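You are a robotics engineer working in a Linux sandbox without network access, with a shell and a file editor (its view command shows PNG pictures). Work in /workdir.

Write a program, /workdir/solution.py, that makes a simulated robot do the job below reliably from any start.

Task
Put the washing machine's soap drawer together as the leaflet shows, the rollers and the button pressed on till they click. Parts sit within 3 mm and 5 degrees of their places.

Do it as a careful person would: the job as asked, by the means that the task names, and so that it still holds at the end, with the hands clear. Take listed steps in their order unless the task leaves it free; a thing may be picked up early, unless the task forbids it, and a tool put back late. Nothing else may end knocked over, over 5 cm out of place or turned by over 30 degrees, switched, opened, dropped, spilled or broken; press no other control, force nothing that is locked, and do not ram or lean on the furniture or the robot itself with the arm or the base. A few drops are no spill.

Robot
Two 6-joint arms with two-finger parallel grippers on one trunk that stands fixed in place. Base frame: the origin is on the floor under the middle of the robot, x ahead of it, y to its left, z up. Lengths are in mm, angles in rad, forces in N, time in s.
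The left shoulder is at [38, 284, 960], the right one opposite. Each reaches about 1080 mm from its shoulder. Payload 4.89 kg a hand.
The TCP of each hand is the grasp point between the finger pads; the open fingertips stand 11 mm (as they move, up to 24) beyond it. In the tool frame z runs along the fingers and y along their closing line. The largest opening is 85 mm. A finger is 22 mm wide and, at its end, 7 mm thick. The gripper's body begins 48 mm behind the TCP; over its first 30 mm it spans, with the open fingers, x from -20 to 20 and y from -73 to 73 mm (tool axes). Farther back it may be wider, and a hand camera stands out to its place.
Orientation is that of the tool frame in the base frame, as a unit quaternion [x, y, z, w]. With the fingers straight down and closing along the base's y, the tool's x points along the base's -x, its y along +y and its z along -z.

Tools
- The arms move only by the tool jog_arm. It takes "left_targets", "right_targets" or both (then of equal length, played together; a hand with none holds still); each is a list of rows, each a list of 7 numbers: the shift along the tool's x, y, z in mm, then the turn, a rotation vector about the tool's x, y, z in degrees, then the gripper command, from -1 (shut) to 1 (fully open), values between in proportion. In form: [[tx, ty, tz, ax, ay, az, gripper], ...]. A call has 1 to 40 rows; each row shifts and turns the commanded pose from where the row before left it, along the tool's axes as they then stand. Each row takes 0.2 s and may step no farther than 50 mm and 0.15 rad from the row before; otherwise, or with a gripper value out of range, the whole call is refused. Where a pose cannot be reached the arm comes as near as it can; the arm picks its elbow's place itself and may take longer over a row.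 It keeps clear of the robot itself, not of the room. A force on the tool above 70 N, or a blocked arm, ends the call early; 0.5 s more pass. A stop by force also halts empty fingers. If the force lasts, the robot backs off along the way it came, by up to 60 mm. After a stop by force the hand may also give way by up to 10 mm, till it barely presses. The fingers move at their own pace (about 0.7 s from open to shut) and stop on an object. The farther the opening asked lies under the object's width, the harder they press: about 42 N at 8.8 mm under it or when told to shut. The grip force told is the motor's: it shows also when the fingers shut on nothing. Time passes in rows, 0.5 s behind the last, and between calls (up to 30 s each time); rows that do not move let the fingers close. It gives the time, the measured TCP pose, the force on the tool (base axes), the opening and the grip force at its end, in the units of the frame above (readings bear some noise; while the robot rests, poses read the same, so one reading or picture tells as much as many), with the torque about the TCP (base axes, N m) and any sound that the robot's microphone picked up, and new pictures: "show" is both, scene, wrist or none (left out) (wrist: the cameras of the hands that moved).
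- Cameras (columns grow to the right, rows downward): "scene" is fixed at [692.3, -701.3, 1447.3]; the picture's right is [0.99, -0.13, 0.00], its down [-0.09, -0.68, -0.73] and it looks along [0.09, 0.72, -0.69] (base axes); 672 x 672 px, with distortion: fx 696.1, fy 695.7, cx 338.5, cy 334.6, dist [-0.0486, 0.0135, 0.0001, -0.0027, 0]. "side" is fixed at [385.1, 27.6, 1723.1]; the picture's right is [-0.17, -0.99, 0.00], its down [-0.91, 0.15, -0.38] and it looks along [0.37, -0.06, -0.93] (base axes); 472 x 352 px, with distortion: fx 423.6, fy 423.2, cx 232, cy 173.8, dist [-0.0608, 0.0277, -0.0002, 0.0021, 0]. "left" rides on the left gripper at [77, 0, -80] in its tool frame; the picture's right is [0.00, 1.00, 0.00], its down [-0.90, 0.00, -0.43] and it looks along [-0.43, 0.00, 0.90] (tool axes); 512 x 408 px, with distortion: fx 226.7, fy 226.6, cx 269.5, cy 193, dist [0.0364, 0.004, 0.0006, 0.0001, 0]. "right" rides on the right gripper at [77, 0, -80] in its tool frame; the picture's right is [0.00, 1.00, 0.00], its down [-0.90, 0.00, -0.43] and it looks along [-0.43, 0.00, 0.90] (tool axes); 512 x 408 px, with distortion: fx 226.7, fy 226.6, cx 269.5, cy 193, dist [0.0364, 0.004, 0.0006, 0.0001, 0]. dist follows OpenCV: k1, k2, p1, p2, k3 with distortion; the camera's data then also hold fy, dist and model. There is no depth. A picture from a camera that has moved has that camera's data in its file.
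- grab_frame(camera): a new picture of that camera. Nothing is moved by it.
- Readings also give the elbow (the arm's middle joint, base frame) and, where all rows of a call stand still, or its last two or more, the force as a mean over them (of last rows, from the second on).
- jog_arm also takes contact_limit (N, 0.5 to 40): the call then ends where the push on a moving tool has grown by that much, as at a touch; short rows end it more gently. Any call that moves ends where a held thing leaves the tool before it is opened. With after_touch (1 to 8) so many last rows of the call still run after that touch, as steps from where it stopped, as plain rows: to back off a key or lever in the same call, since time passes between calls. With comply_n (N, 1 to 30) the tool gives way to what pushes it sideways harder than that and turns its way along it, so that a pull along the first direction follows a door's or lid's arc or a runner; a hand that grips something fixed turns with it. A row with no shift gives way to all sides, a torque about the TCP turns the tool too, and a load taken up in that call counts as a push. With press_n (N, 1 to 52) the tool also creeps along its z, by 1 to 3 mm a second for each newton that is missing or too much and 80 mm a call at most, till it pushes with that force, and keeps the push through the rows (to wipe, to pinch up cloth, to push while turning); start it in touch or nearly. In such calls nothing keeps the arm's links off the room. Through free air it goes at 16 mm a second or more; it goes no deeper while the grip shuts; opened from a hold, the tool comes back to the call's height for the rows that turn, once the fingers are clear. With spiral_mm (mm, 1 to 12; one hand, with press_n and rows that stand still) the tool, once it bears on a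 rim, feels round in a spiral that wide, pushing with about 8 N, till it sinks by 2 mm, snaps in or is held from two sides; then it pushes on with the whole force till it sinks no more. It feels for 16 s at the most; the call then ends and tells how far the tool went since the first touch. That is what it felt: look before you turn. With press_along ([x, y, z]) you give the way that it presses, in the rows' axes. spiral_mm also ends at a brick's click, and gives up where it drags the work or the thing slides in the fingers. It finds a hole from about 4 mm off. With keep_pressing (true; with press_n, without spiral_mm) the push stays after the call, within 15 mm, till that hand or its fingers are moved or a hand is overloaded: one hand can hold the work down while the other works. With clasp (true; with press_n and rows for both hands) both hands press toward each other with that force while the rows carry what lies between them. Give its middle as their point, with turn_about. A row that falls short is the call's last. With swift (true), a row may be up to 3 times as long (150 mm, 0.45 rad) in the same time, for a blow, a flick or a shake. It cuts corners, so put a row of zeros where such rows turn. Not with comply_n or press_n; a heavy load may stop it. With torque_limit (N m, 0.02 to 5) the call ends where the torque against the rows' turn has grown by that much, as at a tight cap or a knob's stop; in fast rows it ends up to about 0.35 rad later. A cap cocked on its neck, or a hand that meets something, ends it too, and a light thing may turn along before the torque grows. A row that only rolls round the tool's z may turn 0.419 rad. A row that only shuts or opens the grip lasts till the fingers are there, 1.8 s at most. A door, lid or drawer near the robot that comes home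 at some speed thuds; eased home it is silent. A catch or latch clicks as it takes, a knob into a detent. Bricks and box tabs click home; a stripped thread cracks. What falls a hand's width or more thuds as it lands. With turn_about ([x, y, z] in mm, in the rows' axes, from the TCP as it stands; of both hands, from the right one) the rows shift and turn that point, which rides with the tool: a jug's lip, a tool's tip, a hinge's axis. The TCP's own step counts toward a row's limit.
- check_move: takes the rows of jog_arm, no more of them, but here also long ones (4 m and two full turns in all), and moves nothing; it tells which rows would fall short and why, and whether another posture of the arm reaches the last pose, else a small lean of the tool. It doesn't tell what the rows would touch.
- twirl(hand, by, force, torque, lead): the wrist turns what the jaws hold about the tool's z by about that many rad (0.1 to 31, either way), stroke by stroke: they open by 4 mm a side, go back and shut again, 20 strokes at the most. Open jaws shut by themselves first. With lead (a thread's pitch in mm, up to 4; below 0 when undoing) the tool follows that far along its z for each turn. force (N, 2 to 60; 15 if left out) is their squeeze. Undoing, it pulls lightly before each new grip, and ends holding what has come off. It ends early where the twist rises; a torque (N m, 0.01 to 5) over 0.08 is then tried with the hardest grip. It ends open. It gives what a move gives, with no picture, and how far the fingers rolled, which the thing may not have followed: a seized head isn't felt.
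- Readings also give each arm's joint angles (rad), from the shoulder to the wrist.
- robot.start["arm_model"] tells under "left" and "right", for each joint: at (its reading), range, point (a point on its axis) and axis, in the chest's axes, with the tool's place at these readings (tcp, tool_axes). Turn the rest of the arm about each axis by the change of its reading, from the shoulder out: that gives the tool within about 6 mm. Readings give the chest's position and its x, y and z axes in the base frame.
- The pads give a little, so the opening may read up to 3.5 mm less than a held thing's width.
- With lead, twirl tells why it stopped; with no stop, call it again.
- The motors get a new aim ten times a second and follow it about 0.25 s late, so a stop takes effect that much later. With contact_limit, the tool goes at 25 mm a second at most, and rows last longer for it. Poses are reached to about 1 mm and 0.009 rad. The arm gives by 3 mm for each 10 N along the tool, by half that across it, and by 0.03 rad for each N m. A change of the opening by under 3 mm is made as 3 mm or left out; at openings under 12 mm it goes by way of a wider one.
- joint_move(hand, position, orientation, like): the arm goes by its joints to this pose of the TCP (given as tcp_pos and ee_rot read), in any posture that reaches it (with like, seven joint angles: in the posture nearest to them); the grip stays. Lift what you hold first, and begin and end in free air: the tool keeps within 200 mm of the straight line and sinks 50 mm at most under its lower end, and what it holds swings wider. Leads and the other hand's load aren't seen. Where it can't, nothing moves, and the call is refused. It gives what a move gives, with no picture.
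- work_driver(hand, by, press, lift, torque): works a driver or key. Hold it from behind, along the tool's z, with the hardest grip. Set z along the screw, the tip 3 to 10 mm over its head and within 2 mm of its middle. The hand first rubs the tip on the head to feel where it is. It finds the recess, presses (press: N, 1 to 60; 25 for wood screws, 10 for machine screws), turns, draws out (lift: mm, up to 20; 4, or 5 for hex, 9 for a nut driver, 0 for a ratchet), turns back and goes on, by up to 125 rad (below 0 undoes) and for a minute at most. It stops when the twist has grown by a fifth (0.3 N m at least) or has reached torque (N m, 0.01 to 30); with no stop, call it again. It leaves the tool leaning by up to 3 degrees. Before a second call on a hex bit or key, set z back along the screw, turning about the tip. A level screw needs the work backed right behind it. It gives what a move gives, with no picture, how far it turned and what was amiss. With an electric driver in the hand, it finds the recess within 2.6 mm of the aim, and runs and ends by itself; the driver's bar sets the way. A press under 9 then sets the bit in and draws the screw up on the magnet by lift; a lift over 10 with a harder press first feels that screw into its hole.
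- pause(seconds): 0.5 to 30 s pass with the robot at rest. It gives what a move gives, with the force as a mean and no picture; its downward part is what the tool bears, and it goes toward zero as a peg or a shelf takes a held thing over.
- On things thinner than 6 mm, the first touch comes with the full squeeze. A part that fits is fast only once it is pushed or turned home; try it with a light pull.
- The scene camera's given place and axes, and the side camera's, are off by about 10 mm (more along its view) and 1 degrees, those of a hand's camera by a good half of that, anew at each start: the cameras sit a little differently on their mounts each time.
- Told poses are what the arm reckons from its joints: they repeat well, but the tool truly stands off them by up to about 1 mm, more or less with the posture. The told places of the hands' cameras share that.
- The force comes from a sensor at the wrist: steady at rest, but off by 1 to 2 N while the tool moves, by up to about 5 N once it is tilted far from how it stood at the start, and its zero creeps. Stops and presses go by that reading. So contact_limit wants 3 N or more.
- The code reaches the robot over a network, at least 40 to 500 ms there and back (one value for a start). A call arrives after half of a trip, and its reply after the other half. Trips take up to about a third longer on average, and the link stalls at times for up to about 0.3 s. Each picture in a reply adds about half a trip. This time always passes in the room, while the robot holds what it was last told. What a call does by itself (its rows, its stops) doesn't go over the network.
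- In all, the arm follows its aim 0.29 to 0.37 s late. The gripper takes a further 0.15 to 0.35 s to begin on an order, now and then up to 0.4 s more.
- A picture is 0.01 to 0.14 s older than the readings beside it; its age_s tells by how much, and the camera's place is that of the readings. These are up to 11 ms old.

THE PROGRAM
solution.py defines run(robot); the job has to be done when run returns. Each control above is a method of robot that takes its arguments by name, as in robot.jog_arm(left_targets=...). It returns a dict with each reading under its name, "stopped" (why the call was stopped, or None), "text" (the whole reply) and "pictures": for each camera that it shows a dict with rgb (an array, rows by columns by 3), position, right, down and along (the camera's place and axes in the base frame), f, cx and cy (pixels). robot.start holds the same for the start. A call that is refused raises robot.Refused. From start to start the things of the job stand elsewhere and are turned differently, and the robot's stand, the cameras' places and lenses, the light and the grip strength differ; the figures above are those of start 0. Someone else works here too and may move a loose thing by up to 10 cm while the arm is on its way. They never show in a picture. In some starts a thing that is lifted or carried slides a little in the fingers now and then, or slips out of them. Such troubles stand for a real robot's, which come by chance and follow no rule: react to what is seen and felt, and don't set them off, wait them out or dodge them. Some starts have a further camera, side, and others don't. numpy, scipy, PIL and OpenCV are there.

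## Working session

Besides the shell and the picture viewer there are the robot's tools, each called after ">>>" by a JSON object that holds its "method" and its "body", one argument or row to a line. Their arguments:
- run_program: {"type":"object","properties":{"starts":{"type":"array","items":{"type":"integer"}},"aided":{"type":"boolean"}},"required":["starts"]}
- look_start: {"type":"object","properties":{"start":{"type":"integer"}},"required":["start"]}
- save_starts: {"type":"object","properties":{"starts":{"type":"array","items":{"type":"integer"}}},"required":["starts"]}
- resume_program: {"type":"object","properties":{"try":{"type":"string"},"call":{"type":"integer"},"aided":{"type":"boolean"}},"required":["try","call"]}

Start 0 reads:
clock: 0.0
left_tcp_pos: [659.0, 186.6, 1002.4]
left_ee_rot: [0.001, 1.0, -0.001, 0.0]
left_force: [0.1, 0.0, 0.1]
left_torque: [-0.01, 0.02, 0.0]
left_grip_width: 85.1
left_gripper_force: 0.0
left_joint angles: [0.161, 0.368, 0.0, 1.492, 1.861, 1.569, 0.161]
left_elbow: [210.0, 388.9, 1357.0]
right_tcp_pos: [549.6, -243.9, 1059.3]
right_ee_rot: [0.001, 1.0, 0.0, 0.0]
right_force: [0.2, 0.2, 0.3]
right_torque: [-0.04, 0.03, 0.0]
right_grip_width: 85.1
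right_gripper_force: 0.1
right_joint angles: [0.086, 0.047, 0.0, 1.738, 1.785, 1.571, 0.086]
right_elbow: [79.2, -410.9, 1384.9]
chest position: [-0.0, 0.0, 960.0]
chest axes: [[1.0, -0.0004, 0.0], [0.0004, 1.0, 0.0], [0.0, 0.0, 1.0]]
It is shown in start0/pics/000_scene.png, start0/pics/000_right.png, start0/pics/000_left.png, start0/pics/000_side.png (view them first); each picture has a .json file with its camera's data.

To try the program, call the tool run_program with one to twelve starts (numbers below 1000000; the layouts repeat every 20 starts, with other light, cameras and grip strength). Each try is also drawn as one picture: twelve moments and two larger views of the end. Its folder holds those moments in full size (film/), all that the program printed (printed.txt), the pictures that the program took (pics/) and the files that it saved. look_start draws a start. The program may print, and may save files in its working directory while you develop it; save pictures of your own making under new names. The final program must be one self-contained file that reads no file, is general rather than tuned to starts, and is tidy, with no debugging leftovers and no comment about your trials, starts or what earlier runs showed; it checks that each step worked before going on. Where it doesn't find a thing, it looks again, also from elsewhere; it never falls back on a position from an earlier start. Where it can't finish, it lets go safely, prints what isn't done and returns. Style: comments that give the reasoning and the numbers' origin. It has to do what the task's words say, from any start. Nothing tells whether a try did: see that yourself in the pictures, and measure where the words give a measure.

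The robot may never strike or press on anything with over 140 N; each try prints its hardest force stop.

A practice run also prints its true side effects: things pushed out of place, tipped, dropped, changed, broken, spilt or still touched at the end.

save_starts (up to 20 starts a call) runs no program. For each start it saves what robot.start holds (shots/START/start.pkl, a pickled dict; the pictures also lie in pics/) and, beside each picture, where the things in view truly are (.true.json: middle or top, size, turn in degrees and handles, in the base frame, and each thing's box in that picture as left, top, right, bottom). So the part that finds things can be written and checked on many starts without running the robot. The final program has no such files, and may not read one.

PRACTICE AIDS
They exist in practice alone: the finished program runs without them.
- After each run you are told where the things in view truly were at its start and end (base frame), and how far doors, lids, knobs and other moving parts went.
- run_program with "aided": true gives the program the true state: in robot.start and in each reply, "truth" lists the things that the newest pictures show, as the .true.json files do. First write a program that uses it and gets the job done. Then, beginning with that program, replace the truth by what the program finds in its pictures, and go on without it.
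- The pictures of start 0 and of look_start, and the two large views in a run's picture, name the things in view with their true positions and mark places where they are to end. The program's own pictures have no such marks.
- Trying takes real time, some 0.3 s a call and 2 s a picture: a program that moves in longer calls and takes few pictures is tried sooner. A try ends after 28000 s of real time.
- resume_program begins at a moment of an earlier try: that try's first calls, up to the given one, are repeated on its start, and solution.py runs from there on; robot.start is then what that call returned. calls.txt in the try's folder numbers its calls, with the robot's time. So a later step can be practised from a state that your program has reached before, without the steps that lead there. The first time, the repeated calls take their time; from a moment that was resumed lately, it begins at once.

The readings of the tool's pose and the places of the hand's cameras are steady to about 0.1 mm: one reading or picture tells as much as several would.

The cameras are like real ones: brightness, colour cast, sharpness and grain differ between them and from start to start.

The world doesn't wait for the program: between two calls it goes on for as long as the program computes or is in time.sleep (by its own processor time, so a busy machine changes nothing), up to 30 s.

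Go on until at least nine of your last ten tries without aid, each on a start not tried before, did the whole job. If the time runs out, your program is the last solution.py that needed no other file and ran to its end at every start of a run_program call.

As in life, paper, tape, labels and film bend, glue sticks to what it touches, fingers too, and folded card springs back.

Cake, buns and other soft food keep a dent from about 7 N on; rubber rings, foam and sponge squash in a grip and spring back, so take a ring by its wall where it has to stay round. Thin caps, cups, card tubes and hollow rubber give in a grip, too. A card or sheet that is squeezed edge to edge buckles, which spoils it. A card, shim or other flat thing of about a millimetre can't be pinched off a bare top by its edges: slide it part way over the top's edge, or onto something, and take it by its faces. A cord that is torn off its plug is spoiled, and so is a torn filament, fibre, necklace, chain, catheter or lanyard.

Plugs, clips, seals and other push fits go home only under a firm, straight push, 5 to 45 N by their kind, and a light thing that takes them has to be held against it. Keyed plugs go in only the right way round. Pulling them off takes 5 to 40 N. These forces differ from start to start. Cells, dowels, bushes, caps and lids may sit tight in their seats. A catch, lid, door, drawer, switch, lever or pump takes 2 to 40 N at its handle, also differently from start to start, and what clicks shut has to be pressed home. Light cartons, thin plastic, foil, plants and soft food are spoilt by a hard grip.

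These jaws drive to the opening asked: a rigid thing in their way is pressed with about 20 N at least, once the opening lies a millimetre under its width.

```bash
cd /workdir; ls -laR . | head -50; for f in start0/pics/*.json; do echo $f; cat $f; echo; done; nproc; python3 -c "import cv2,scipy,numpy;print(cv2.__version__,scipy.__version__,numpy.__version__)"
```

```text
.:
total 16
drwxr-xr-x  4 agent agent 4096 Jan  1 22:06 .
drwxr-xr-x 22 root  root  4096 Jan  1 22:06 ..
drwxr-xr-x  2 agent agent 4096 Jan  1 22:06 pics
drwxr-xr-x  3 agent agent 4096 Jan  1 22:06 start0

./pics:
total 8
drwxr-xr-x 2 agent agent 4096 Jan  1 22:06 .
drwxr-xr-x 4 agent agent 4096 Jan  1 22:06 ..

./start0:
total 12
drwxr-xr-x 3 agent agent 4096 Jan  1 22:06 .
drwxr-xr-x 4 agent agent 4096 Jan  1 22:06 ..
drwxr-xr-x 2 agent agent 4096 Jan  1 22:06 pics

./start0/pics:
total 1496
drwxr-xr-x 2 agent agent   4096 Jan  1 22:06 .
drwxr-xr-x 3 agent agent   4096 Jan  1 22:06 ..
-rw-r--r-- 1 agent agent    266 Jan  1  1970 000_left.json
-rw-r--r-- 1 agent agent 288633 Jan  1  1970 000_left.png
-rw-r--r-- 1 agent agent    266 Jan  1  1970 000_right.json
-rw-r--r-- 1 agent agent 300309 Jan  1  1970 000_right.png
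-rw-r--r-- 1 agent agent    275 Jan  1  1970 000_scene.json
-rw-r--r-- 1 agent agent 642194 Jan  1  1970 000_scene.png
-rw-r--r-- 1 agent agent    275 Jan  1  1970 000_side.json
-rw-r--r-- 1 agent agent 269343 Jan  1  1970 000_side.png
start0/pics/000_left.json
{"position": [581.6, 187.2, 1083.7], "right": [0.0005, 1.0, -0.0008], "down": [0.903, -0.0, 0.4298], "along": [0.4298, -0.0009, -0.903], "f": 226.7, "cx": 269.5, "cy": 193.0, "fy": 226.6, "dist": [0.0364, 0.004, 0.0006, 0.0001, 0], "model": "radial", "age_s": 0.027}
start0/pics/000_right.json
{"position": [472.1, -243.8, 1138.5], "right": [0.0002, 1.0, 0.0007], "down": [0.9028, -0.0005, 0.43], "along": [0.43, 0.0006, -0.9028], "f": 226.7, "cx": 269.5, "cy": 193.0, "fy": 226.6, "dist": [0.0364, 0.004, 0.0006, 0.0001, 0], "model": "radial", "age_s": 0.025}
start0/pics/000_scene.json
{"position": [692.3, -701.3, 1447.3], "right": [0.9918, -0.1279, 0.0], "down": [-0.0876, -0.6794, -0.7286], "along": [0.0932, 0.7226, -0.685], "f": 696.1, "cx": 338.5, "cy": 334.6, "fy": 695.7, "dist": [-0.0486, 0.0135, 0.0001, -0.0027, 0], "model": "radial", "age_s": 0.076}
start0/pics/000_side.json
{"position": [385.1, 27.6, 1723.1], "right": [-0.1664, -0.9861, 0.0], "down": [-0.9132, 0.1541, -0.3773], "along": [0.3721, -0.0628, -0.9261], "f": 423.6, "cx": 232.0, "cy": 173.8, "fy": 423.2, "dist": [-0.0608, 0.0277, -0.0002, 0.0021, 0], "model": "radial", "age_s": 0.081}
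2
4.12.0 1.16.1 2.3.5
```

View /workdir/start0/pics/000_scene.png

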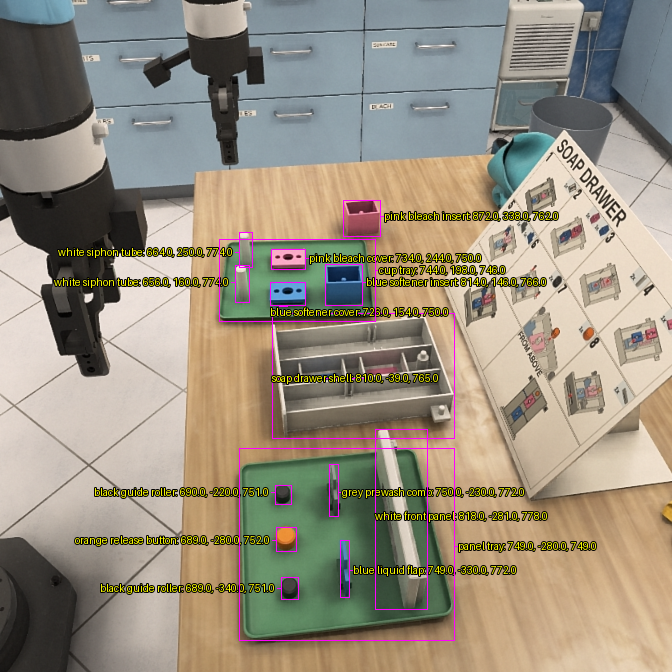

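View /workdir/start0/pics/000_right.png

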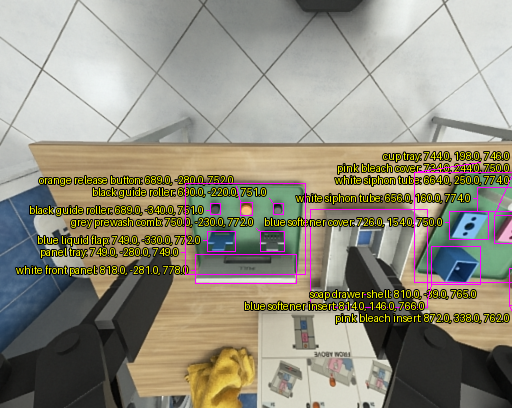

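View /workdir/start0/pics/000_left.png

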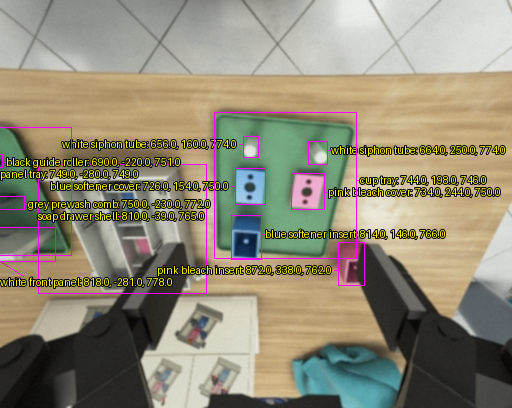

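View /workdir/start0/pics/000_side.png

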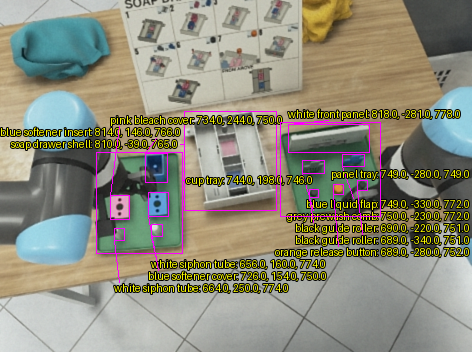

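>>> {"method": "save_starts", "body": {
  "starts": [0,1,2,3,4,5,6,7,8,9,10,11,12,13,14,15,16,17,18,19]
}}

```text
shots/0: start.pkl, pics/000_scene.true.json, pics/000_right.true.json, pics/000_left.true.json, pics/000_side.true.json
shots/1: start.pkl, pics/000_scene.true.json, pics/000_right.true.json, pics/000_left.true.json, pics/000_side.true.json
shots/2: start.pkl, pics/000_scene.true.json, pics/000_right.true.json, pics/000_left.true.json, pics/000_side.true.json
shots/3: start.pkl, pics/000_scene.true.json, pics/000_right.true.json, pics/000_left.true.json, pics/000_side.true.json
shots/4: start.pkl, pics/000_scene.true.json, pics/000_right.true.json, pics/000_left.true.json, pics/000_side.true.json
shots/5: start.pkl, pics/000_scene.true.json, pics/000_right.true.json, pics/000_left.true.json, pics/000_side.true.json
shots/6: start.pkl, pics/000_scene.true.json, pics/000_right.true.json, pics/000_left.true.json, pics/000_side.true.json
shots/7: start.pkl, pics/000_scene.true.json, pics/000_right.true.json, pics/000_left.true.json, pics/000_side.true.json
shots/8: start.pkl, pics/000_scene.true.json, pics/000_right.true.json, pics/000_left.true.json, pics/000_side.true.json
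shots/9: start.pkl, pics/000_scene.true.json, pics/000_right.true.json, pics/000_left.true.json, pics/000_side.true.json
shots/10: start.pkl, pics/000_scene.true.json, pics/000_right.true.json, pics/000_left.true.json, pics/000_side.true.json
shots/11: start.pkl, pics/000_scene.true.json, pics/000_right.true.json, pics/000_left.true.json, pics/000_side.true.json
shots/12: start.pkl, pics/000_scene.true.json, pics/000_right.true.json, pics/000_left.true.json, pics/000_side.true.json
shots/13: start.pkl, pics/000_scene.true.json, pics/000_right.true.json, pics/000_left.true.json, pics/000_side.true.json
shots/14: start.pkl, pics/000_scene.true.json, pics/000_right.true.json, pics/000_left.true.json, pics/000_side.true.json
shots/15: start.pkl, pics/000_scene.true.json, pics/000_right.true.json, pics/000_left.true.json, pics/000_side.true.json
shots/16: start.pkl, pics/000_scene.true.json, pics/000_right.true.json, pics/000_left.true.json, pics/000_side.true.json
shots/17: start.pkl, pics/000_scene.true.json, pics/000_right.true.json, pics/000_left.true.json, pics/000_side.true.json
shots/18: start.pkl, pics/000_scene.true.json, pics/000_right.true.json, pics/000_left.true.json, pics/000_side.true.json
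shots/19: start.pkl, pics/000_scene.true.json, pics/000_right.true.json, pics/000_left.true.json, pics/000_side.true.json
```

```bash
cd /workdir; ls shots/0 shots/0/pics; cat shots/0/pics/000_scene.true.json; python3 -c "
import pickle
s=pickle.load(open('shots/0/start.pkl','rb'))
for k,v in s.items():
    if k=='pictures':
        for c,p in v.items(): print(c,{a:(b if a!='rgb' else b.shape) for a,b in p.items()})
    else: print(k,v)
"
```

```text
shots/0:
pics
start.pkl

shots/0/pics:
000_left.json
000_left.png
000_left.true.json
000_right.json
000_right.png
000_right.true.json
000_scene.json
000_scene.png
000_scene.true.json
000_side.json
000_side.png
000_side.true.json
{"time_s": 0.0, "things": [{"name": "soap drawer shell", "centre": [810.0, -39.0, 765.0], "size": [204.0, 224.0, 50.0], "yaw": -89.0, "tilt": 0, "foot_top_z": [740.0, 790.0], "box": [272, 313, 454, 438]}, {"name": "blue softener insert", "centre": [814.0, 146.0, 766.0], "size": [44.0, 56.0, 44.0], "yaw": -95.0, "tilt": 0, "foot_top_z": [744.0, 788.0], "box": [325, 264, 362, 305]}, {"name": "white siphon tube", "centre": [656.0, 160.0, 774.0], "size": [16.0, 16.0, 60.0], "yaw": -95.0, "tilt": 0, "foot_top_z": [744.0, 804.0], "box": [235, 265, 249, 302]}, {"name": "blue softener cover", "centre": [726.0, 154.0, 750.0], "size": [44.0, 56.0, 13.0], "yaw": -95.0, "tilt": 0, "foot_top_z": [744.0, 757.0], "box": [270, 282, 305, 305]}, {"name": "pink bleach insert", "centre": [872.0, 338.0, 762.0], "size": [44.0, 56.0, 44.0], "yaw": 92.0, "tilt": 0, "foot_top_z": [740.0, 784.0], "box": [343, 200, 380, 236]}, {"name": "white siphon tube", "centre": [664.0, 250.0, 774.0], "size": [16.0, 16.0, 60.0], "yaw": -95.0, "tilt": 0, "foot_top_z": [744.0, 804.0], "box": [239, 232, 252, 267]}, {"name": "pink bleach cover",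 "centre": [734.0, 244.0, 750.0], "size": [44.0, 56.0, 13.0], "yaw": -95.0, "tilt": 0, "foot_top_z": [744.0, 757.0], "box": [271, 249, 305, 269]}, {"name": "blue liquid flap", "centre": [749.0, -330.0, 772.0], "size": [48.0, 4.0, 56.0], "yaw": -91.0, "tilt": 0, "foot_top_z": [744.0, 800.0], "box": [340, 540, 349, 597]}, {"name": "grey prewash comb", "centre": [750.0, -230.0, 772.0], "size": [48.0, 4.0, 56.0], "yaw": -91.0, "tilt": 0, "foot_top_z": [744.0, 800.0], "box": [329, 464, 338, 516]}, {"name": "white front panel", "centre": [818.0, -281.0, 778.0], "size": [192.0, 21.0, 68.0], "yaw": -91.0, "tilt": 0, "foot_top_z": [744.0, 812.0], "box": [375, 429, 427, 609]}, {"name": "black guide roller", "centre": [690.0, -220.0, 751.0], "size": [18.0, 18.0, 15.0], "yaw": -91.0, "tilt": 0, "foot_top_z": [744.0, 759.0], "box": [275, 485, 291, 504]}, {"name": "black guide roller", "centre": [689.0, -340.0, 751.0], "size": [18.0, 18.0, 15.0], "yaw": -91.0, "tilt": 0, "foot_top_z": [744.0, 759.0], "box": [281, 577, 298, 599]}, {"name": "orange release button", "centre": [689.0, -280.0, 752.0], "size": [22.0, 22.0, 16.0], "yaw": -91.0, "tilt": 0, "foot_top_z": [744.0, 760.0], "box": [276, 527, 296, 551]}, {"name": "cup tray", "centre": [744.0, 198.0, 746.0], "size": [200.0, 240.0, 12.0], "yaw": -95.0, "tilt": 0, "foot_top_z": [740.0, 752.0], "box": [219, 239, 375, 321]}, {"name": "panel tray", "centre": [749.0, -280.0, 749.0], "size": [220.0, 220.0, 18.0], "yaw": -91.0, "tilt": 0, "foot_top_z": [740.0, 758.0], "box": [239, 448, 454, 640]}]}stopped None
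text clock: 0.0
left_tcp_pos: [659.0, 186.6, 1002.4]
left_ee_rot: [0.001, 1.0, -0.001, 0.0]
left_force: [0.1, 0.0, 0.1]
left_torque: [-0.01, 0.02, 0.0]
left_grip_width: 85.1
left_gripper_force: 0.0
left_joint angles: [0.161, 0.368, 0.0, 1.492, 1.861, 1.569, 0.161]
left_elbow: [210.0, 388.9, 1357.0]
right_tcp_pos: [549.6, -243.9, 1059.3]
right_ee_rot: [0.001, 1.0, 0.0, 0.0]
right_force: [0.2, 0.2, 0.3]
right_torque: [-0.04, 0.03, 0.0]
right_grip_width: 85.1
right_gripper_force: 0.1
right_joint angles: [0.086, 0.047, 0.0, 1.738, 1.785, 1.571, 0.086]
right_elbow: [79.2, -410.9, 1384.9]
chest position: [-0.0, 0.0, 960.0]
chest axes: [[1.0, -0.0004, 0.0], [0.0004, 1.0, 0.0], [0.0, 0.0, 1.0]]
clock 0.0
left_tcp_pos [659.0, 186.6, 1002.4]
left_ee_rot [0.001, 1.0, -0.001, 0.0]
left_force [0.1, 0.0, 0.1]
left_torque [-0.01, 0.02, 0.0]
left_grip_width 85.1
left_gripper_force 0.0
left_joint angles [0.161, 0.368, 0.0, 1.492, 1.861, 1.569, 0.161]
left_elbow [210.0, 388.9, 1357.0]
right_tcp_pos [549.6, -243.9, 1059.3]
right_ee_rot [0.001, 1.0, 0.0, 0.0]
right_force [0.2, 0.2, 0.3]
right_torque [-0.04, 0.03, 0.0]
right_grip_width 85.1
right_gripper_force 0.1
right_joint angles [0.086, 0.047, 0.0, 1.738, 1.785, 1.571, 0.086]
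right_elbow [79.2, -410.9, 1384.9]
chest position [-0.0, 0.0, 960.0]
chest axes [[1.0, -0.0004, 0.0], [0.0004, 1.0, 0.0], [0.0, 0.0, 1.0]]
scene {'position': array([ 692.3, -701.3, 1447.3]), 'right': array([ 0.9918, -0.1279,  0.    ]), 'down': array([-0.0876, -0.6794, -0.7286]), 'along': array([ 0.0932,  0.7226, -0.685 ]), 'f': 696.1, 'cx': 338.5, 'cy': 334.6, 'fy': 695.7, 'dist': array([-0.0486,  0.0135,  0.0001, -0.0027,  0.    ]), 'model': 'radial', 'age_s': 0.076, 'rgb': (672, 672, 3)}
right {'position': array([ 472.1, -243.8, 1138.5]), 'right': array([2.e-04, 1.e+00, 7.e-04]), 'down': array([ 9.028e-01, -5.000e-04,  4.300e-01]), 'along': array([ 4.300e-01,  6.000e-04, -9.028e-01]), 'f': 226.7, 'cx': 269.5, 'cy': 193.0, 'fy': 226.6, 'dist': array([0.0364, 0.004 , 0.0006, 0.0001, 0.    ]), 'model': 'radial', 'age_s': 0.025, 'rgb': (408, 512, 3)}
left {'position': array([ 581.6,  187.2, 1083.7]), 'right': array([ 5.e-04,  1.e+00, -8.e-04]), 'down': array([ 0.903 , -0.    ,  0.4298]), 'along': array([ 4.298e-01, -9.000e-04, -9.030e-01]), 'f': 226.7, 'cx': 269.5, 'cy': 193.0, 'fy': 226.6, 'dist': array([0.0364, 0.004 , 0.0006, 0.0001, 0.    ]), 'model': 'radial', 'age_s': 0.027, 'rgb': (408, 512, 3)}
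side {'position': array([ 385.1,   27.6, 1723.1]), 'right': array([-0.1664, -0.9861,  0.    ]), 'down': array([-0.9132,  0.1541, -0.3773]), 'along': array([ 0.3721, -0.0628, -0.9261]), 'f': 423.6, 'cx': 232.0, 'cy': 173.8, 'fy': 423.2, 'dist': array([-0.0608,  0.0277, -0.0002,  0.0021,  0.    ]), 'model': 'radial', 'age_s': 0.081, 'rgb': (352, 472, 3)}
arm_model {'left': {'at': [0.16092, 0.36809, 0.00017, 1.49295, 1.8607, 1.56975, 0.1604], 'range': [[-2.96706, 2.96706], [-1.65806, 1.95477], [0.0, 0.0], [0.03491, 2.86234], [-1.15192, 4.76475], [-2.96706, 2.96706], [-3.05433, 3.05433]], 'point': [[60.0, 420.0, 0.0], [37.9, 283.8, 0.0], [37.9, 283.8, 0.0], [209.8, 388.6, 396.5], [580.6, 328.4, 284.4], [560.2, 203.1, 284.4], [658.9, 186.9, 184.4]], 'axis': [[0.0, 0.0, -1.0], [0.1602, 0.9871, 0.0], [0.0, 0.0, 0.0], [0.1602, 0.9871, 0.0], [-0.1602, -0.9871, 0.0], [0.9871, -0.1602, -0.0003], [0.0004, 0.001, 1.0]], 'slides': [False, False, False, False, False, False, False], 'tcp': [658.8, 186.8, 42.3], 'tool_axes': [[-1.0, 0.0006, 0.0004], [0.0006, 1.0, -0.001], [-0.0004, -0.001, -1.0]]}, 'right': {'at': [0.08517, 0.04677, 0.0, 1.738, 1.78477, 1.57062, 0.0857], 'range': [[-2.96706, 2.96706], [-1.65806, 1.95477], [0.0, 0.0], [0.03491, 2.86234], [-1.15192, 4.76475], [-2.96706, 2.96706], [-3.05433, 3.05433]], 'point': [[60.0, -420.0, 0.0], [48.3, -282.5, 0.0], [48.3, -282.5, 0.0], [79.2, -411.3, 424.5], [460.9, -378.8, 341.3], [450.1, -252.2, 341.3], [549.7, -243.7, 241.3]], 'axis': [[0.0, 0.0, 1.0], [-0.085, 0.9964, 0.0], [0.0, 0.0, 0.0], [-0.085, 0.9964, 0.0], [0.085, -0.9964, 0.0], [-0.9964, -0.085, 0.0], [0.0, 0.0002, -1.0]], 'slides': [False, False, False, False, False, False, False], 'tcp': [549.7, -243.7, 99.2], 'tool_axes': [[-1.0, 0.0005, 0.0], [0.0005, 1.0, 0.0002], [0.0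, 0.0002, -1.0]]}}
```

```bash
cd /workdir; cat > mont.py <<'E'
import cv2,sys,numpy as np
def mont(ims,cols,out,size=None):
    if size: ims=[cv2.resize(i,size,interpolation=cv2.INTER_AREA) for i in ims]
    h=max(i.shape[0] for i in ims); w=max(i.shape[1] for i in ims)
    rows=(len(ims)+cols-1)//cols
    M=np.zeros((rows*h,cols*w,3),np.uint8)
    for k,i in enumerate(ims):
        M[k//cols*h:k//cols*h+i.shape[0],k%cols*w:k%cols*w+i.shape[1]]=i
    cv2.imwrite(out,M)
E
mkdir -p v; python3 -c "
from mont import *
import pickle
ims=[pickle.load(open(f'shots/{i}/start.pkl','rb'))['pictures']['scene']['rgb'][:,:,::-1] for i in range(20)]
mont(ims[:9],3,'v/a.png',(600,600)); mont(ims[9:],4,'v/b.png',(480,480))
cv2.imwrite('v/c.png',cv2.resize(ims[0][110:520,430:672],None,fx=3.5,fy=3.5,interpolation=cv2.INTER_CUBIC))
for i in range(20):
    s=pickle.load(open(f'shots/{i}/start.pkl','rb')); print(i,{k:(v['rgb'].shape[:2],v['f']) for k,v in s['pictures'].items()},s['left_tcp_pos'],s['right_tcp_pos'],s['chest position'], s['pictures']['scene']['position'])
"
```

```text
0 {'scene': ((672, 672), 696.1), 'right': ((408, 512), 226.7), 'left': ((408, 512), 226.7), 'side': ((352, 472), 423.6)} [659.0, 186.6, 1002.4] [549.6, -243.9, 1059.3] [-0.0, 0.0, 960.0] [ 692.3 -701.3 1447.3]
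1 {'scene': ((672, 672), 664.7), 'right': ((408, 512), 226.7), 'left': ((408, 512), 226.7), 'side': ((352, 472), 372.9)} [654.0, 252.4, 1085.1] [539.0, -152.8, 1032.5] [-0.1, 0.2, 960.1] [ 613.9 -683.7 1334. ]
2 {'scene': ((672, 672), 623.0), 'right': ((408, 512), 226.7), 'left': ((408, 512), 226.7), 'side': ((352, 472), 398.6)} [585.1, 162.4, 1006.5] [561.2, -289.7, 1041.7] [0.0, 0.0, 960.1] [ 558.7 -146.4 1757.8]
3 {'scene': ((672, 672), 602.4), 'right': ((408, 512), 226.7), 'left': ((408, 512), 226.7), 'side': ((352, 472), 445.0)} [662.8, 384.0, 1079.4] [644.4, -187.0, 1017.1] [-0.0, 0.0, 960.0] [ 801.1 -535.7 1537.4]
4 {'scene': ((672, 672), 557.2), 'right': ((408, 512), 226.7), 'left': ((408, 512), 226.7), 'side': ((352, 472), 431.1)} [617.6, 365.9, 1047.7] [578.0, -248.2, 1092.7] [0.1, 0.1, 960.3] [1254.3 -434.6 1369.6]
5 {'scene': ((672, 672), 658.8), 'right': ((408, 512), 226.7), 'left': ((408, 512), 226.7), 'side': ((352, 472), 395.0)} [528.6, 187.1, 1075.8] [684.2, -380.8, 1024.1] [-0.0, 0.0, 960.1] [1072.3 -475.2 1615.2]
6 {'scene': ((672, 672), 582.2), 'right': ((408, 512), 226.7), 'left': ((408, 512), 226.7), 'side': ((352, 472), 426.8)} [638.5, 267.0, 1043.1] [555.6, -265.4, 1021.0] [0.0, 0.1, 960.0] [1052.7 -311.8 1614.5]
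7 {'scene': ((672, 672), 630.2), 'right': ((408, 512), 226.7), 'left': ((408, 512), 226.7), 'side': ((352, 472), 404.4)} [698.7, 283.5, 1004.1] [669.0, -322.6, 1013.0] [0.1, -0.1, 960.0] [ 313.9 -408.4 1539.3]
8 {'scene': ((672, 672), 618.8), 'right': ((408, 512), 226.7), 'left': ((408, 512), 226.7), 'side': ((352, 472), 359.8)} [511.7, 229.0, 1074.0] [647.5, -212.3, 1031.3] [0.1, 0.0, 960.0] [ 133.7 -485.2 1154.1]
9 {'scene': ((672, 672), 850.5), 'right': ((408, 512), 226.7), 'left': ((408, 512), 226.7), 'side': ((352, 472), 316.1)} [501.2, 251.8, 1082.5] [567.4, -263.0, 1011.9] [-0.0, 0.2, 960.0] [ 563.6 -963.7 1619.3]
10 {'scene': ((672, 672), 591.9), 'right': ((408, 512), 226.7), 'left': ((408, 512), 226.7), 'side': ((352, 472), 382.8)} [602.1, 209.4, 1049.8] [652.5, -361.9, 1035.8] [0.1, -0.2, 959.9] [ 751.6  600.7 1547.9]
11 {'scene': ((672, 672), 676.2), 'right': ((408, 512), 226.7), 'left': ((408, 512), 226.7), 'side': ((352, 472), 385.1)} [704.1, 305.8, 994.9] [689.0, -242.5, 1008.4] [0.0, 0.1, 959.8] [1143.7 -494.7 1486.1]
12 {'scene': ((672, 672), 659.1), 'right': ((408, 512), 226.7), 'left': ((408, 512), 226.7), 'side': ((352, 472), 398.6)} [586.8, 265.9, 1074.2] [588.2, -268.2, 1040.0] [0.0, 0.1, 960.0] [ 929.9 -589.6 1498.6]
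13 {'scene': ((672, 672), 670.1), 'right': ((408, 512), 226.7), 'left': ((408, 512), 226.7), 'side': ((352, 472), 374.2)} [527.2, 190.5, 1022.6] [540.7, -285.0, 1014.1] [-0.1, -0.1, 960.1] [ 739.6 -731.9 1376.8]
14 {'scene': ((672, 672), 638.8), 'right': ((408, 512), 226.7), 'left': ((408, 512), 226.7), 'side': ((352, 472), 445.0)} [655.5, 311.4, 1031.0] [621.6, -225.7, 1026.2] [-0.1, -0.3, 959.9] [1377.3 -187.2 1542.9]
15 {'scene': ((672, 672), 671.5), 'right': ((408, 512), 226.7), 'left': ((408, 512), 226.7), 'side': ((352, 472), 445.0)} [595.2, 370.1, 1034.5] [552.2, -96.0, 1047.0] [-0.1, -0.0, 960.0] [ 747.  -567.3 1441.5]
16 {'scene': ((672, 672), 650.0), 'right': ((408, 512), 226.7), 'left': ((408, 512), 226.7), 'side': ((352, 472), 372.7)} [510.0, 330.6, 986.9] [532.2, -175.7, 1071.6] [0.1, 0.1, 960.0] [ 459.4   10.6 1761. ]
17 {'scene': ((672, 672), 710.0), 'right': ((408, 512), 226.7), 'left': ((408, 512), 226.7), 'side': ((352, 472), 409.2)} [657.3, 283.7, 1017.8] [554.9, -224.6, 1042.9] [-0.1, -0.0, 960.0] [ 476.5 -407.2 1664.2]
18 {'scene': ((672, 672), 650.0), 'right': ((408, 512), 226.7), 'left': ((408, 512), 226.7), 'side': ((352, 472), 445.0)} [644.1, 217.6, 1017.8] [622.8, -333.1, 1024.5] [-0.1, 0.0, 960.0] [ 654.8 -682.8 1407.6]
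19 {'scene': ((672, 672), 684.0), 'right': ((408, 512), 226.7), 'left': ((408, 512), 226.7), 'side': ((352, 472), 390.4)} [680.8, 258.3, 1025.0] [609.7, -231.1, 1004.5] [-0.2, -0.1, 959.7] [ 642.7 -734.5 1342.1]
```

View /workdir/v/a.png

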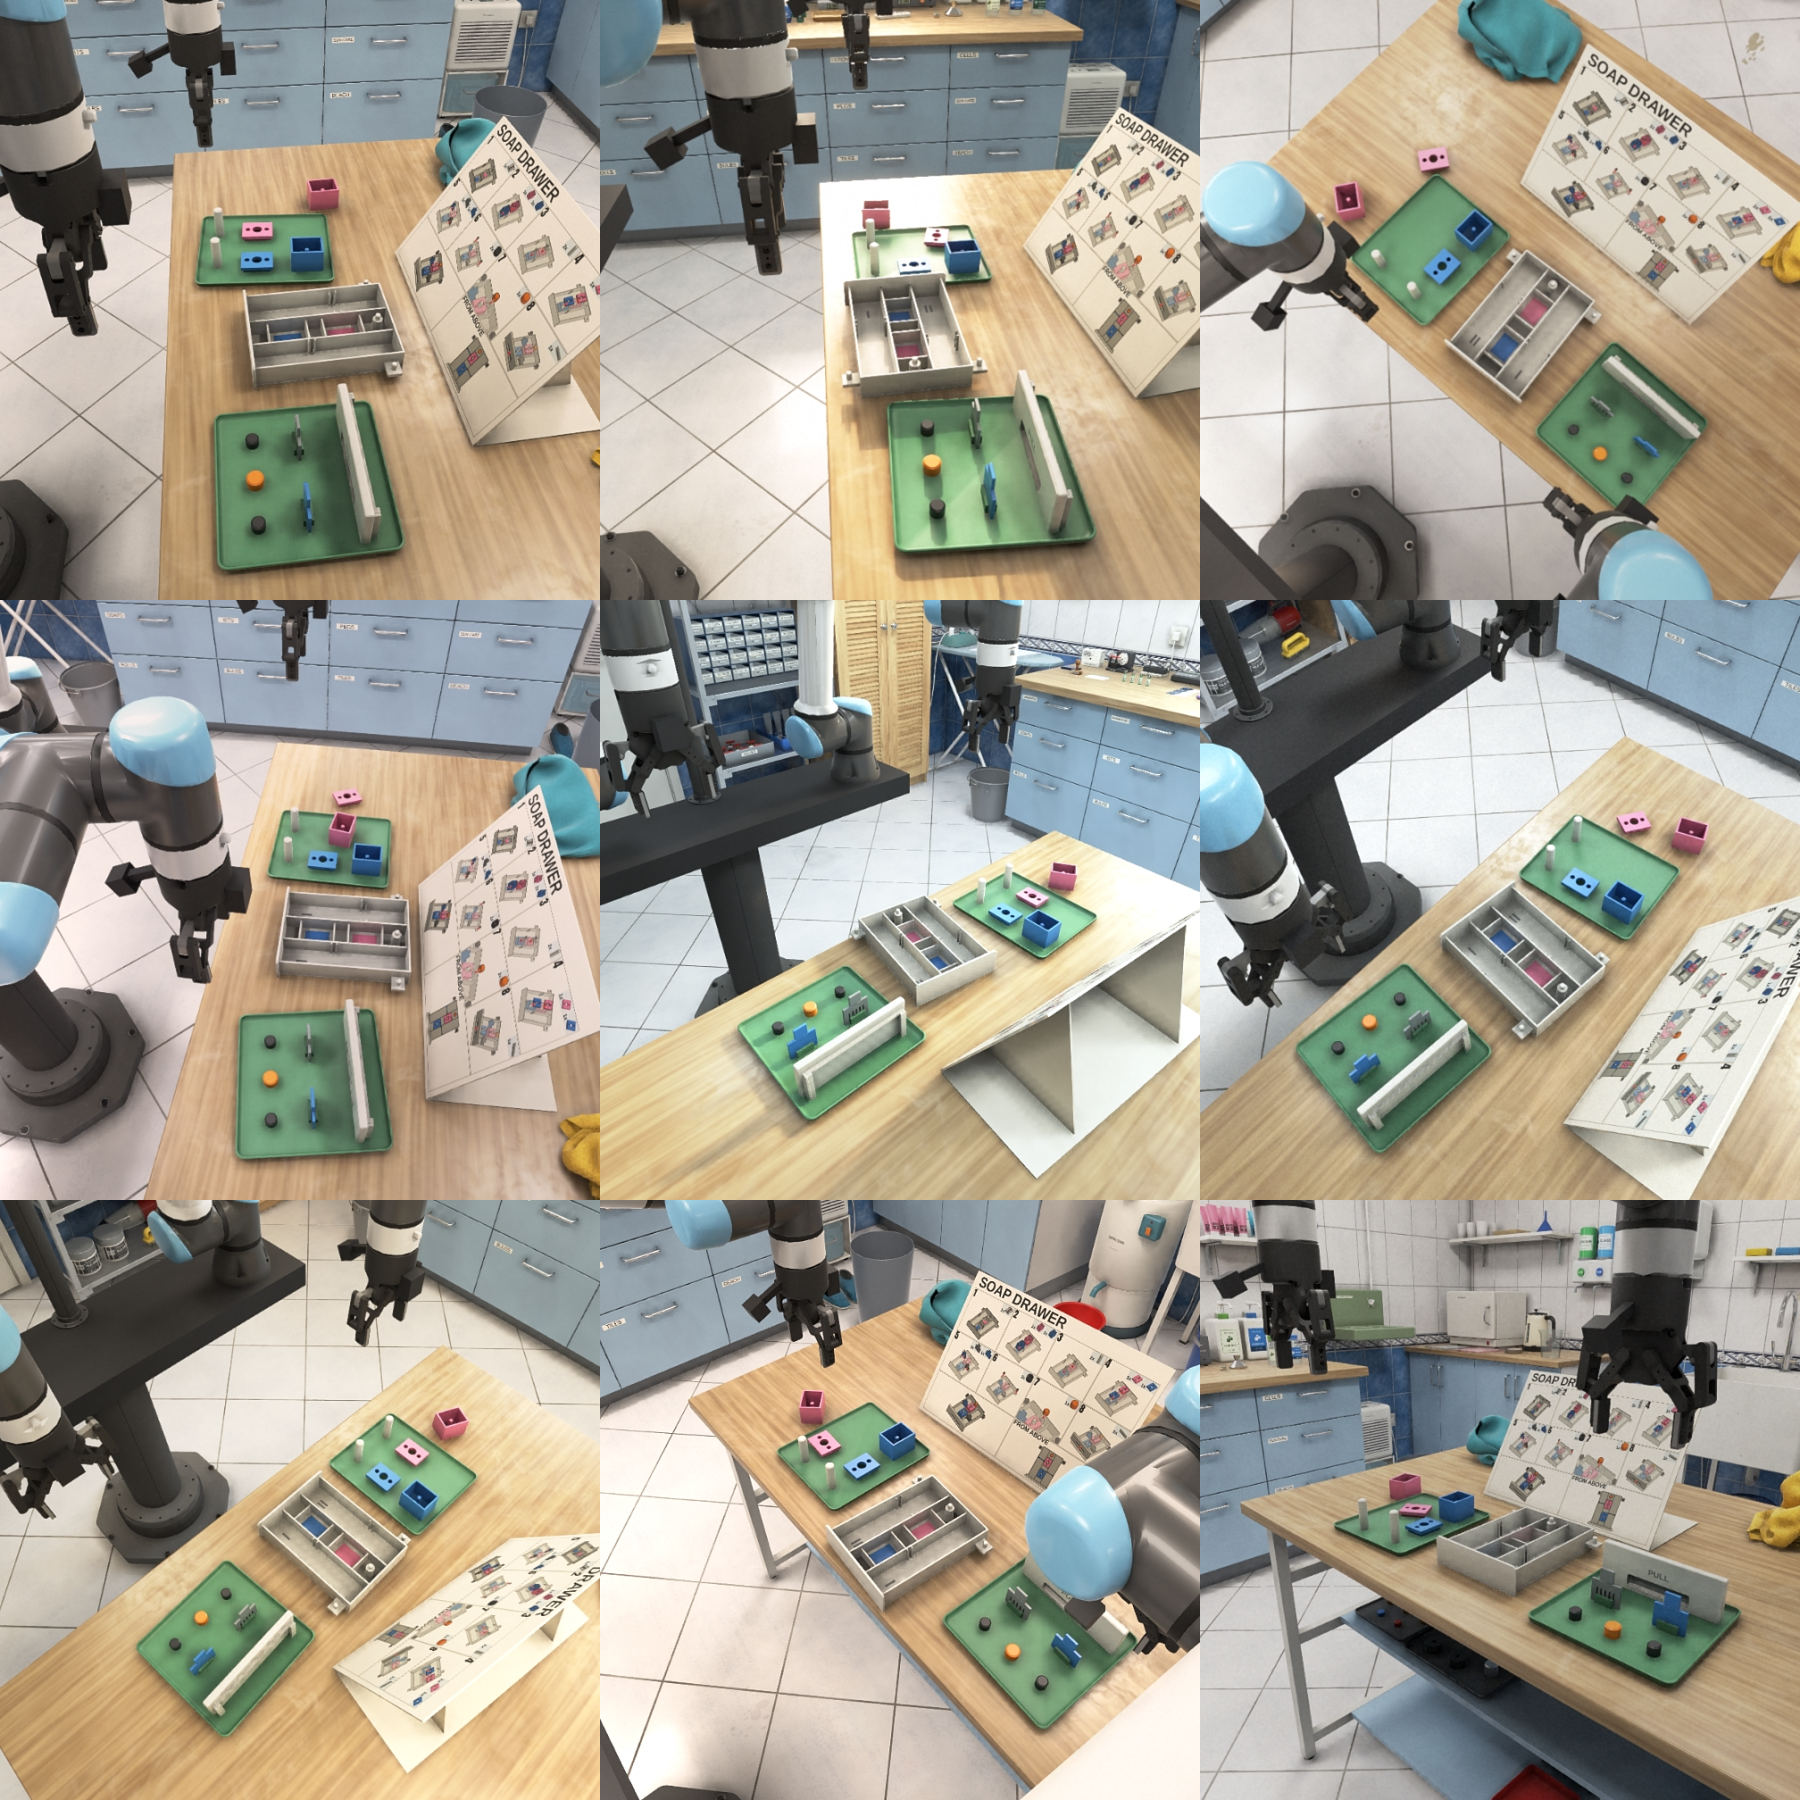

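View /workdir/v/b.png

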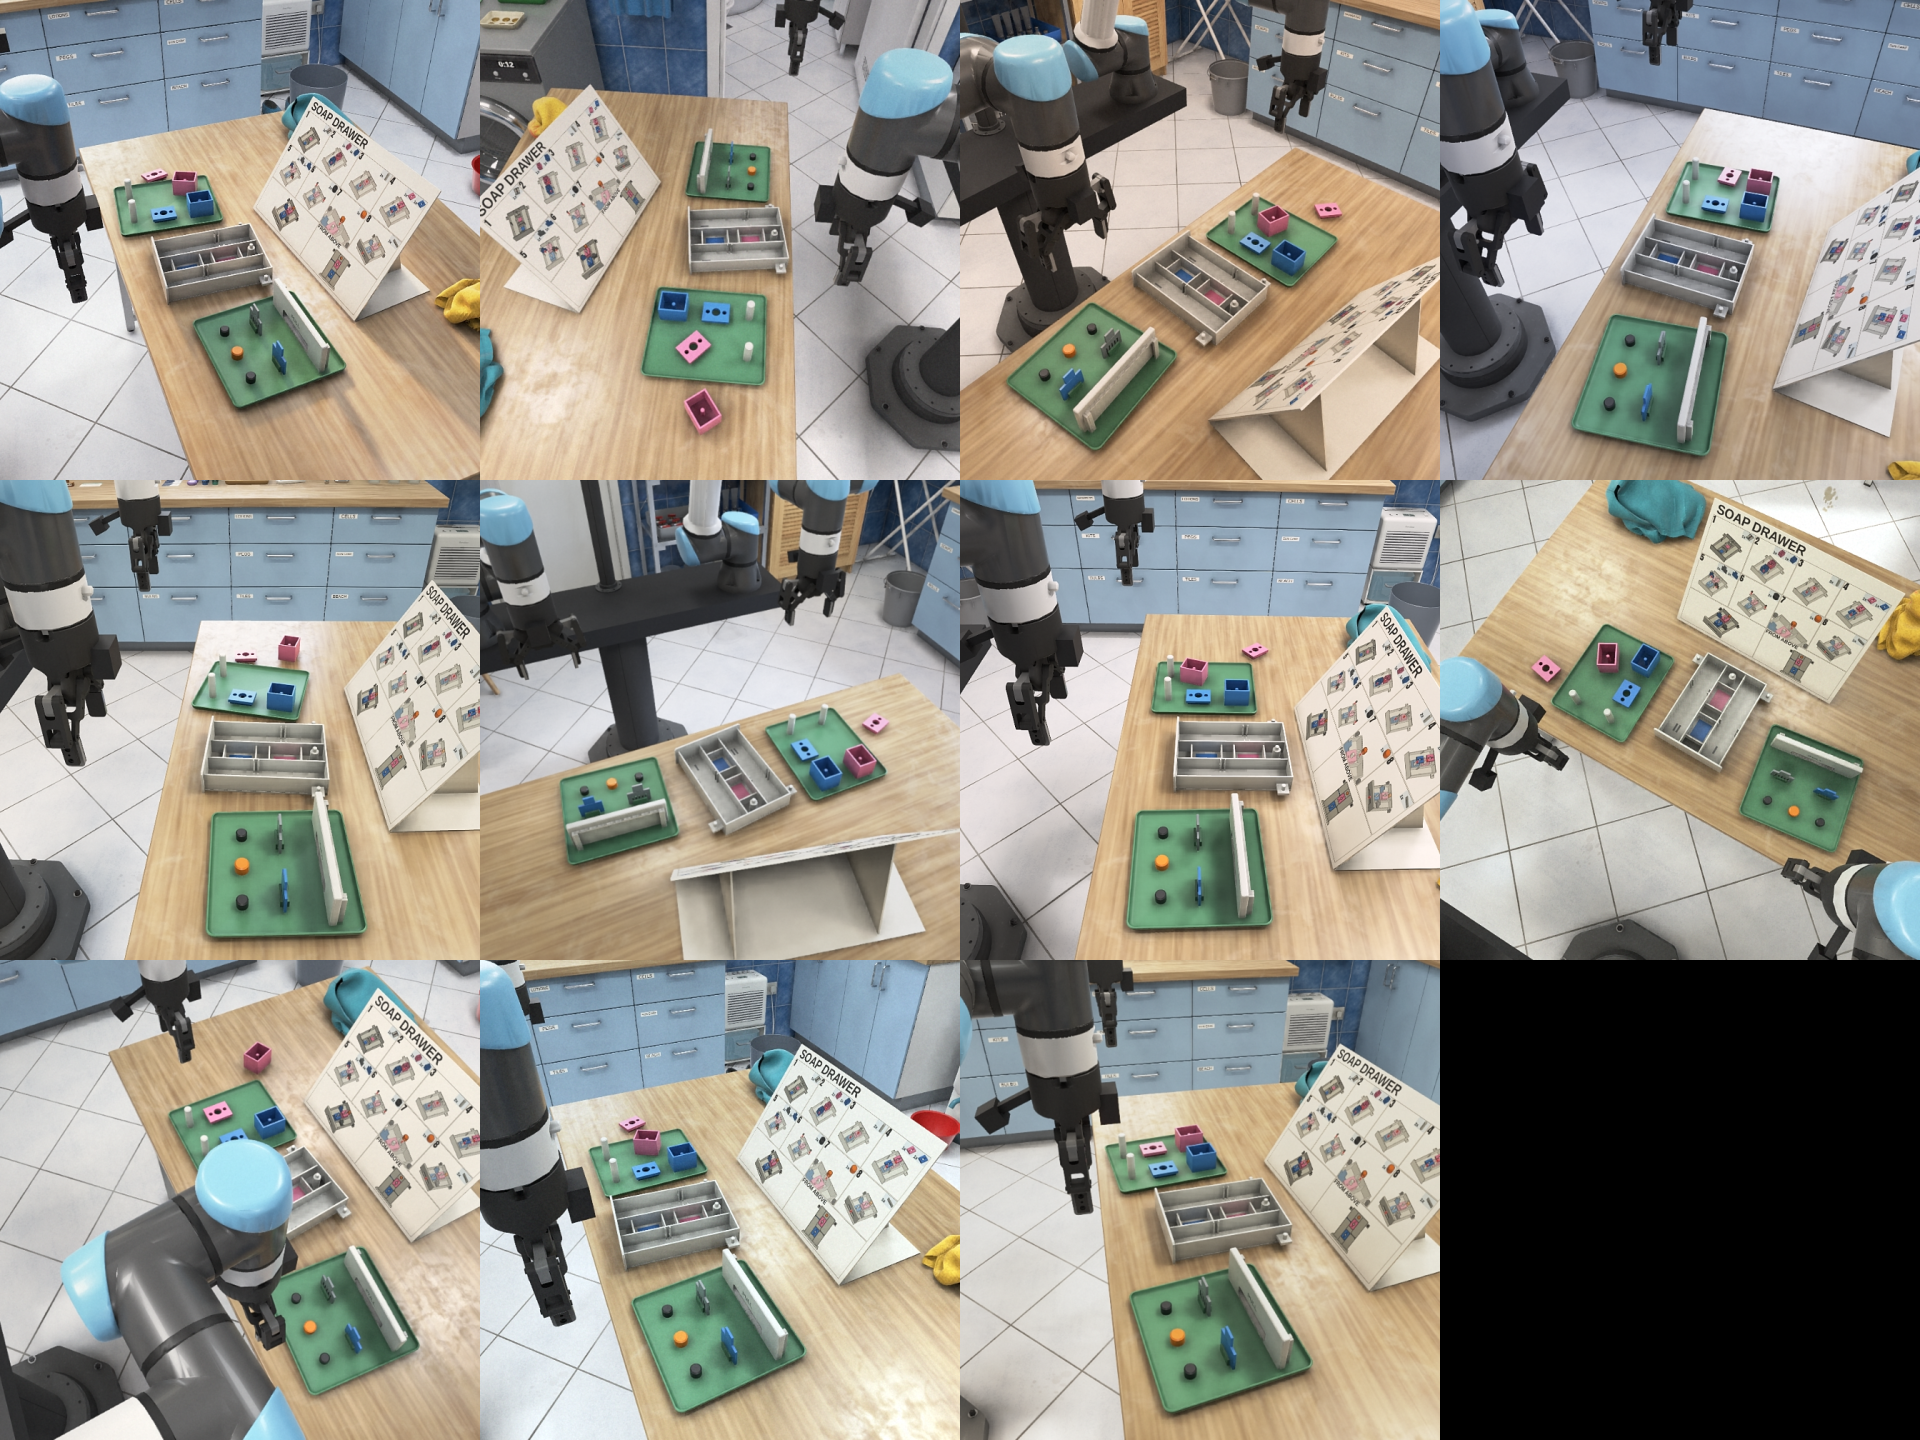

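```bash
cd /workdir; cat > tr.py <<'E'
import json,glob
def truth(i):
    d={}
    for f in sorted(glob.glob(f'/workdir/shots/{i}/pics/*.true.json')):
        for t in json.load(open(f))['things']:
            d[(t['name'],tuple(t['centre']))]=t
    return list(d.values())
E
python3 -c "
from tr import *
names=['soap drawer shell','cup tray','panel tray','pink bleach insert','pink bleach cover','blue softener insert','blue softener cover','white front panel']
print(names)
for i in range(20):
    T=truth(i)
    print(i,len(T),' | '.join(' '.join('%d'%v for v in t['centre']+[t['yaw']]+([t['tilt']] if t['tilt'] else [])) for n in names for t in T if t['name']==n))
print({(t['name'],tuple(t['size'])) for i in range(20) for t in truth(i)})
print({k for i in range(20) for t in truth(i) for k in t})
"
```

```text
['soap drawer shell', 'cup tray', 'panel tray', 'pink bleach insert', 'pink bleach cover', 'blue softener insert', 'blue softener cover', 'white front panel']
0 15 810 -39 765 -89 | 744 198 746 -95 | 749 -280 749 -91 | 872 338 762 92 | 734 244 750 -95 | 814 146 766 -95 | 726 154 750 -95 | 818 -281 778 -91
1 15 695 21 765 -179 | 750 260 746 -90 | 754 -231 749 -94 | 686 407 762 83 | 795 314 750 165 | 824 215 766 -90 | 736 215 750 -90 | 823 -236 778 -94
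2 15 751 -30 765 -89 | 758 199 746 -92 | 725 -279 749 -92 | 724 375 762 -38 | 899 318 747 51 | 830 151 766 -92 | 742 154 750 -92 | 793 -281 778 -92
3 15 797 29 765 -88 | 750 260 746 -90 | 770 -231 749 -79 | 768 295 766 170 | 768 423 747 -65 | 824 215 766 -90 | 736 215 750 -90 | 838 -219 778 -79
4 15 749 64 765 80 | 800 310 746 -90 | 800 -180 749 -90 | 789 463 762 123 | 786 355 750 -90 | 874 265 766 -90 | 786 265 750 -90 | 869 -180 778 -90
5 15 770 -84 765 -97 | 761 153 746 -87 | 719 -335 749 -96 | 848 332 762 108 | 740 303 747 -34 | 837 112 766 -87 | 749 108 750 -87 | 788 -342 778 -96
6 15 767 37 765 -89 | 750 260 746 -90 | 772 -226 749 -85 | 747 417 762 156 | 736 305 750 -90 | 824 215 766 -90 | 736 215 750 -90 | 841 -220 778 -85
7 16 693 26 765 -94 | 750 260 746 -90 | 740 -235 749 -92 | 755 409 762 138 | 716 312 750 -3 | 824 215 766 -90 | 736 215 750 -90 | 808 -237 778 -92
8 15 789 69 765 -89 | 754 311 746 -87 | 750 -180 749 -90 | 843 449 762 105 | 785 342 750 -150 | 831 270 766 -87 | 743 265 750 -87 | 819 -180 778 -90
9 14 853 -31 765 -95 | 876 -280 749 -88 | 887 262 766 -116 | 830 348 749 -78 9 | 894 166 766 -97 | 807 176 750 -97 | 945 -277 778 -88
10 15 756 -33 765 98 | 800 210 746 -90 | 787 -281 749 -91 | 792 371 762 -143 | 824 245 750 -42 | 874 165 766 -90 | 786 165 750 -90 | 856 -281 778 -91
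11 15 732 -16 765 -91 | 750 210 746 -90 | 713 -281 749 -82 | 729 241 766 -17 | 797 381 747 -40 | 824 165 766 -90 | 736 165 750 -90 | 781 -272 778 -82
12 15 729 17 765 -91 | 737 259 746 -86 | 753 -234 749 -82 | 807 309 766 -86 | 731 322 750 -4 | 814 219 766 -86 | 726 213 750 -86 | 821 -225 778 -82
13 15 760 -42 765 -92 | 732 205 746 -102 | 781 -281 749 -88 | 823 371 762 -17 | 711 356 747 94 | 794 145 766 -102 | 708 164 750 -102 | 850 -278 778 -88
14 15 799 72 765 -83 | 800 310 746 -90 | 770 -180 749 -94 | 874 355 766 -90 | 774 478 747 -159 | 874 265 766 -90 | 786 265 750 -90 | 838 -184 778 -94
15 15 806 119 765 -90 | 750 360 746 -90 | 745 -123 749 -87 | 724 395 766 71 | 883 520 747 -51 | 824 315 766 -90 | 736 315 750 -90 | 813 -120 778 -87
16 15 794 123 765 -92 | 750 360 746 -90 | 741 -130 749 -84 | 788 395 766 119 | 698 515 747 -12 | 824 315 766 -90 | 736 315 750 -90 | 809 -123 778 -84
17 15 753 28 765 -84 | 750 260 746 -90 | 737 -232 749 -94 | 894 413 762 -64 | 736 305 750 -90 | 824 215 766 -90 | 736 215 750 -90 | 806 -237 778 -94
18 15 838 -26 765 -96 | 850 210 746 -90 | 823 -277 749 -88 | 867 255 766 -118 | 861 382 747 109 | 924 165 766 -90 | 836 165 750 -90 | 891 -274 778 -88
19 15 843 -38 765 -88 | 773 204 746 -84 | 772 -283 749 -83 | 842 256 766 -84 | 754 247 750 -84 | 851 167 766 -84 | 764 157 750 -84 | 840 -276 778 -83
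{('pink bleach cover', (44.0, 56.0, 13.0)), ('cup tray', (200.0, 240.0, 12.0)), ('soap drawer leaflet', (420.0, 193.0, 265.0)), ('black guide roller', (18.0, 18.0, 15.0)), ('panel tray', (220.0, 220.0, 18.0)), ('blue softener insert', (44.0, 56.0, 44.0)), ('grey prewash comb', (48.0, 4.0, 56.0)), ('blue softener cover', (44.0, 56.0, 13.0)), ('soap drawer shell', (204.0, 224.0, 50.0)), ('white front panel', (192.0, 21.0, 68.0)), ('orange release button', (22.0, 22.0, 16.0)), ('blue liquid flap', (48.0, 4.0, 56.0)), ('pink bleach insert', (44.0, 56.0, 44.0)), ('white siphon tube', (16.0, 16.0, 60.0))}
{'yaw', 'centre', 'size', 'tilt', 'name', 'foot_top_z', 'box'}
```

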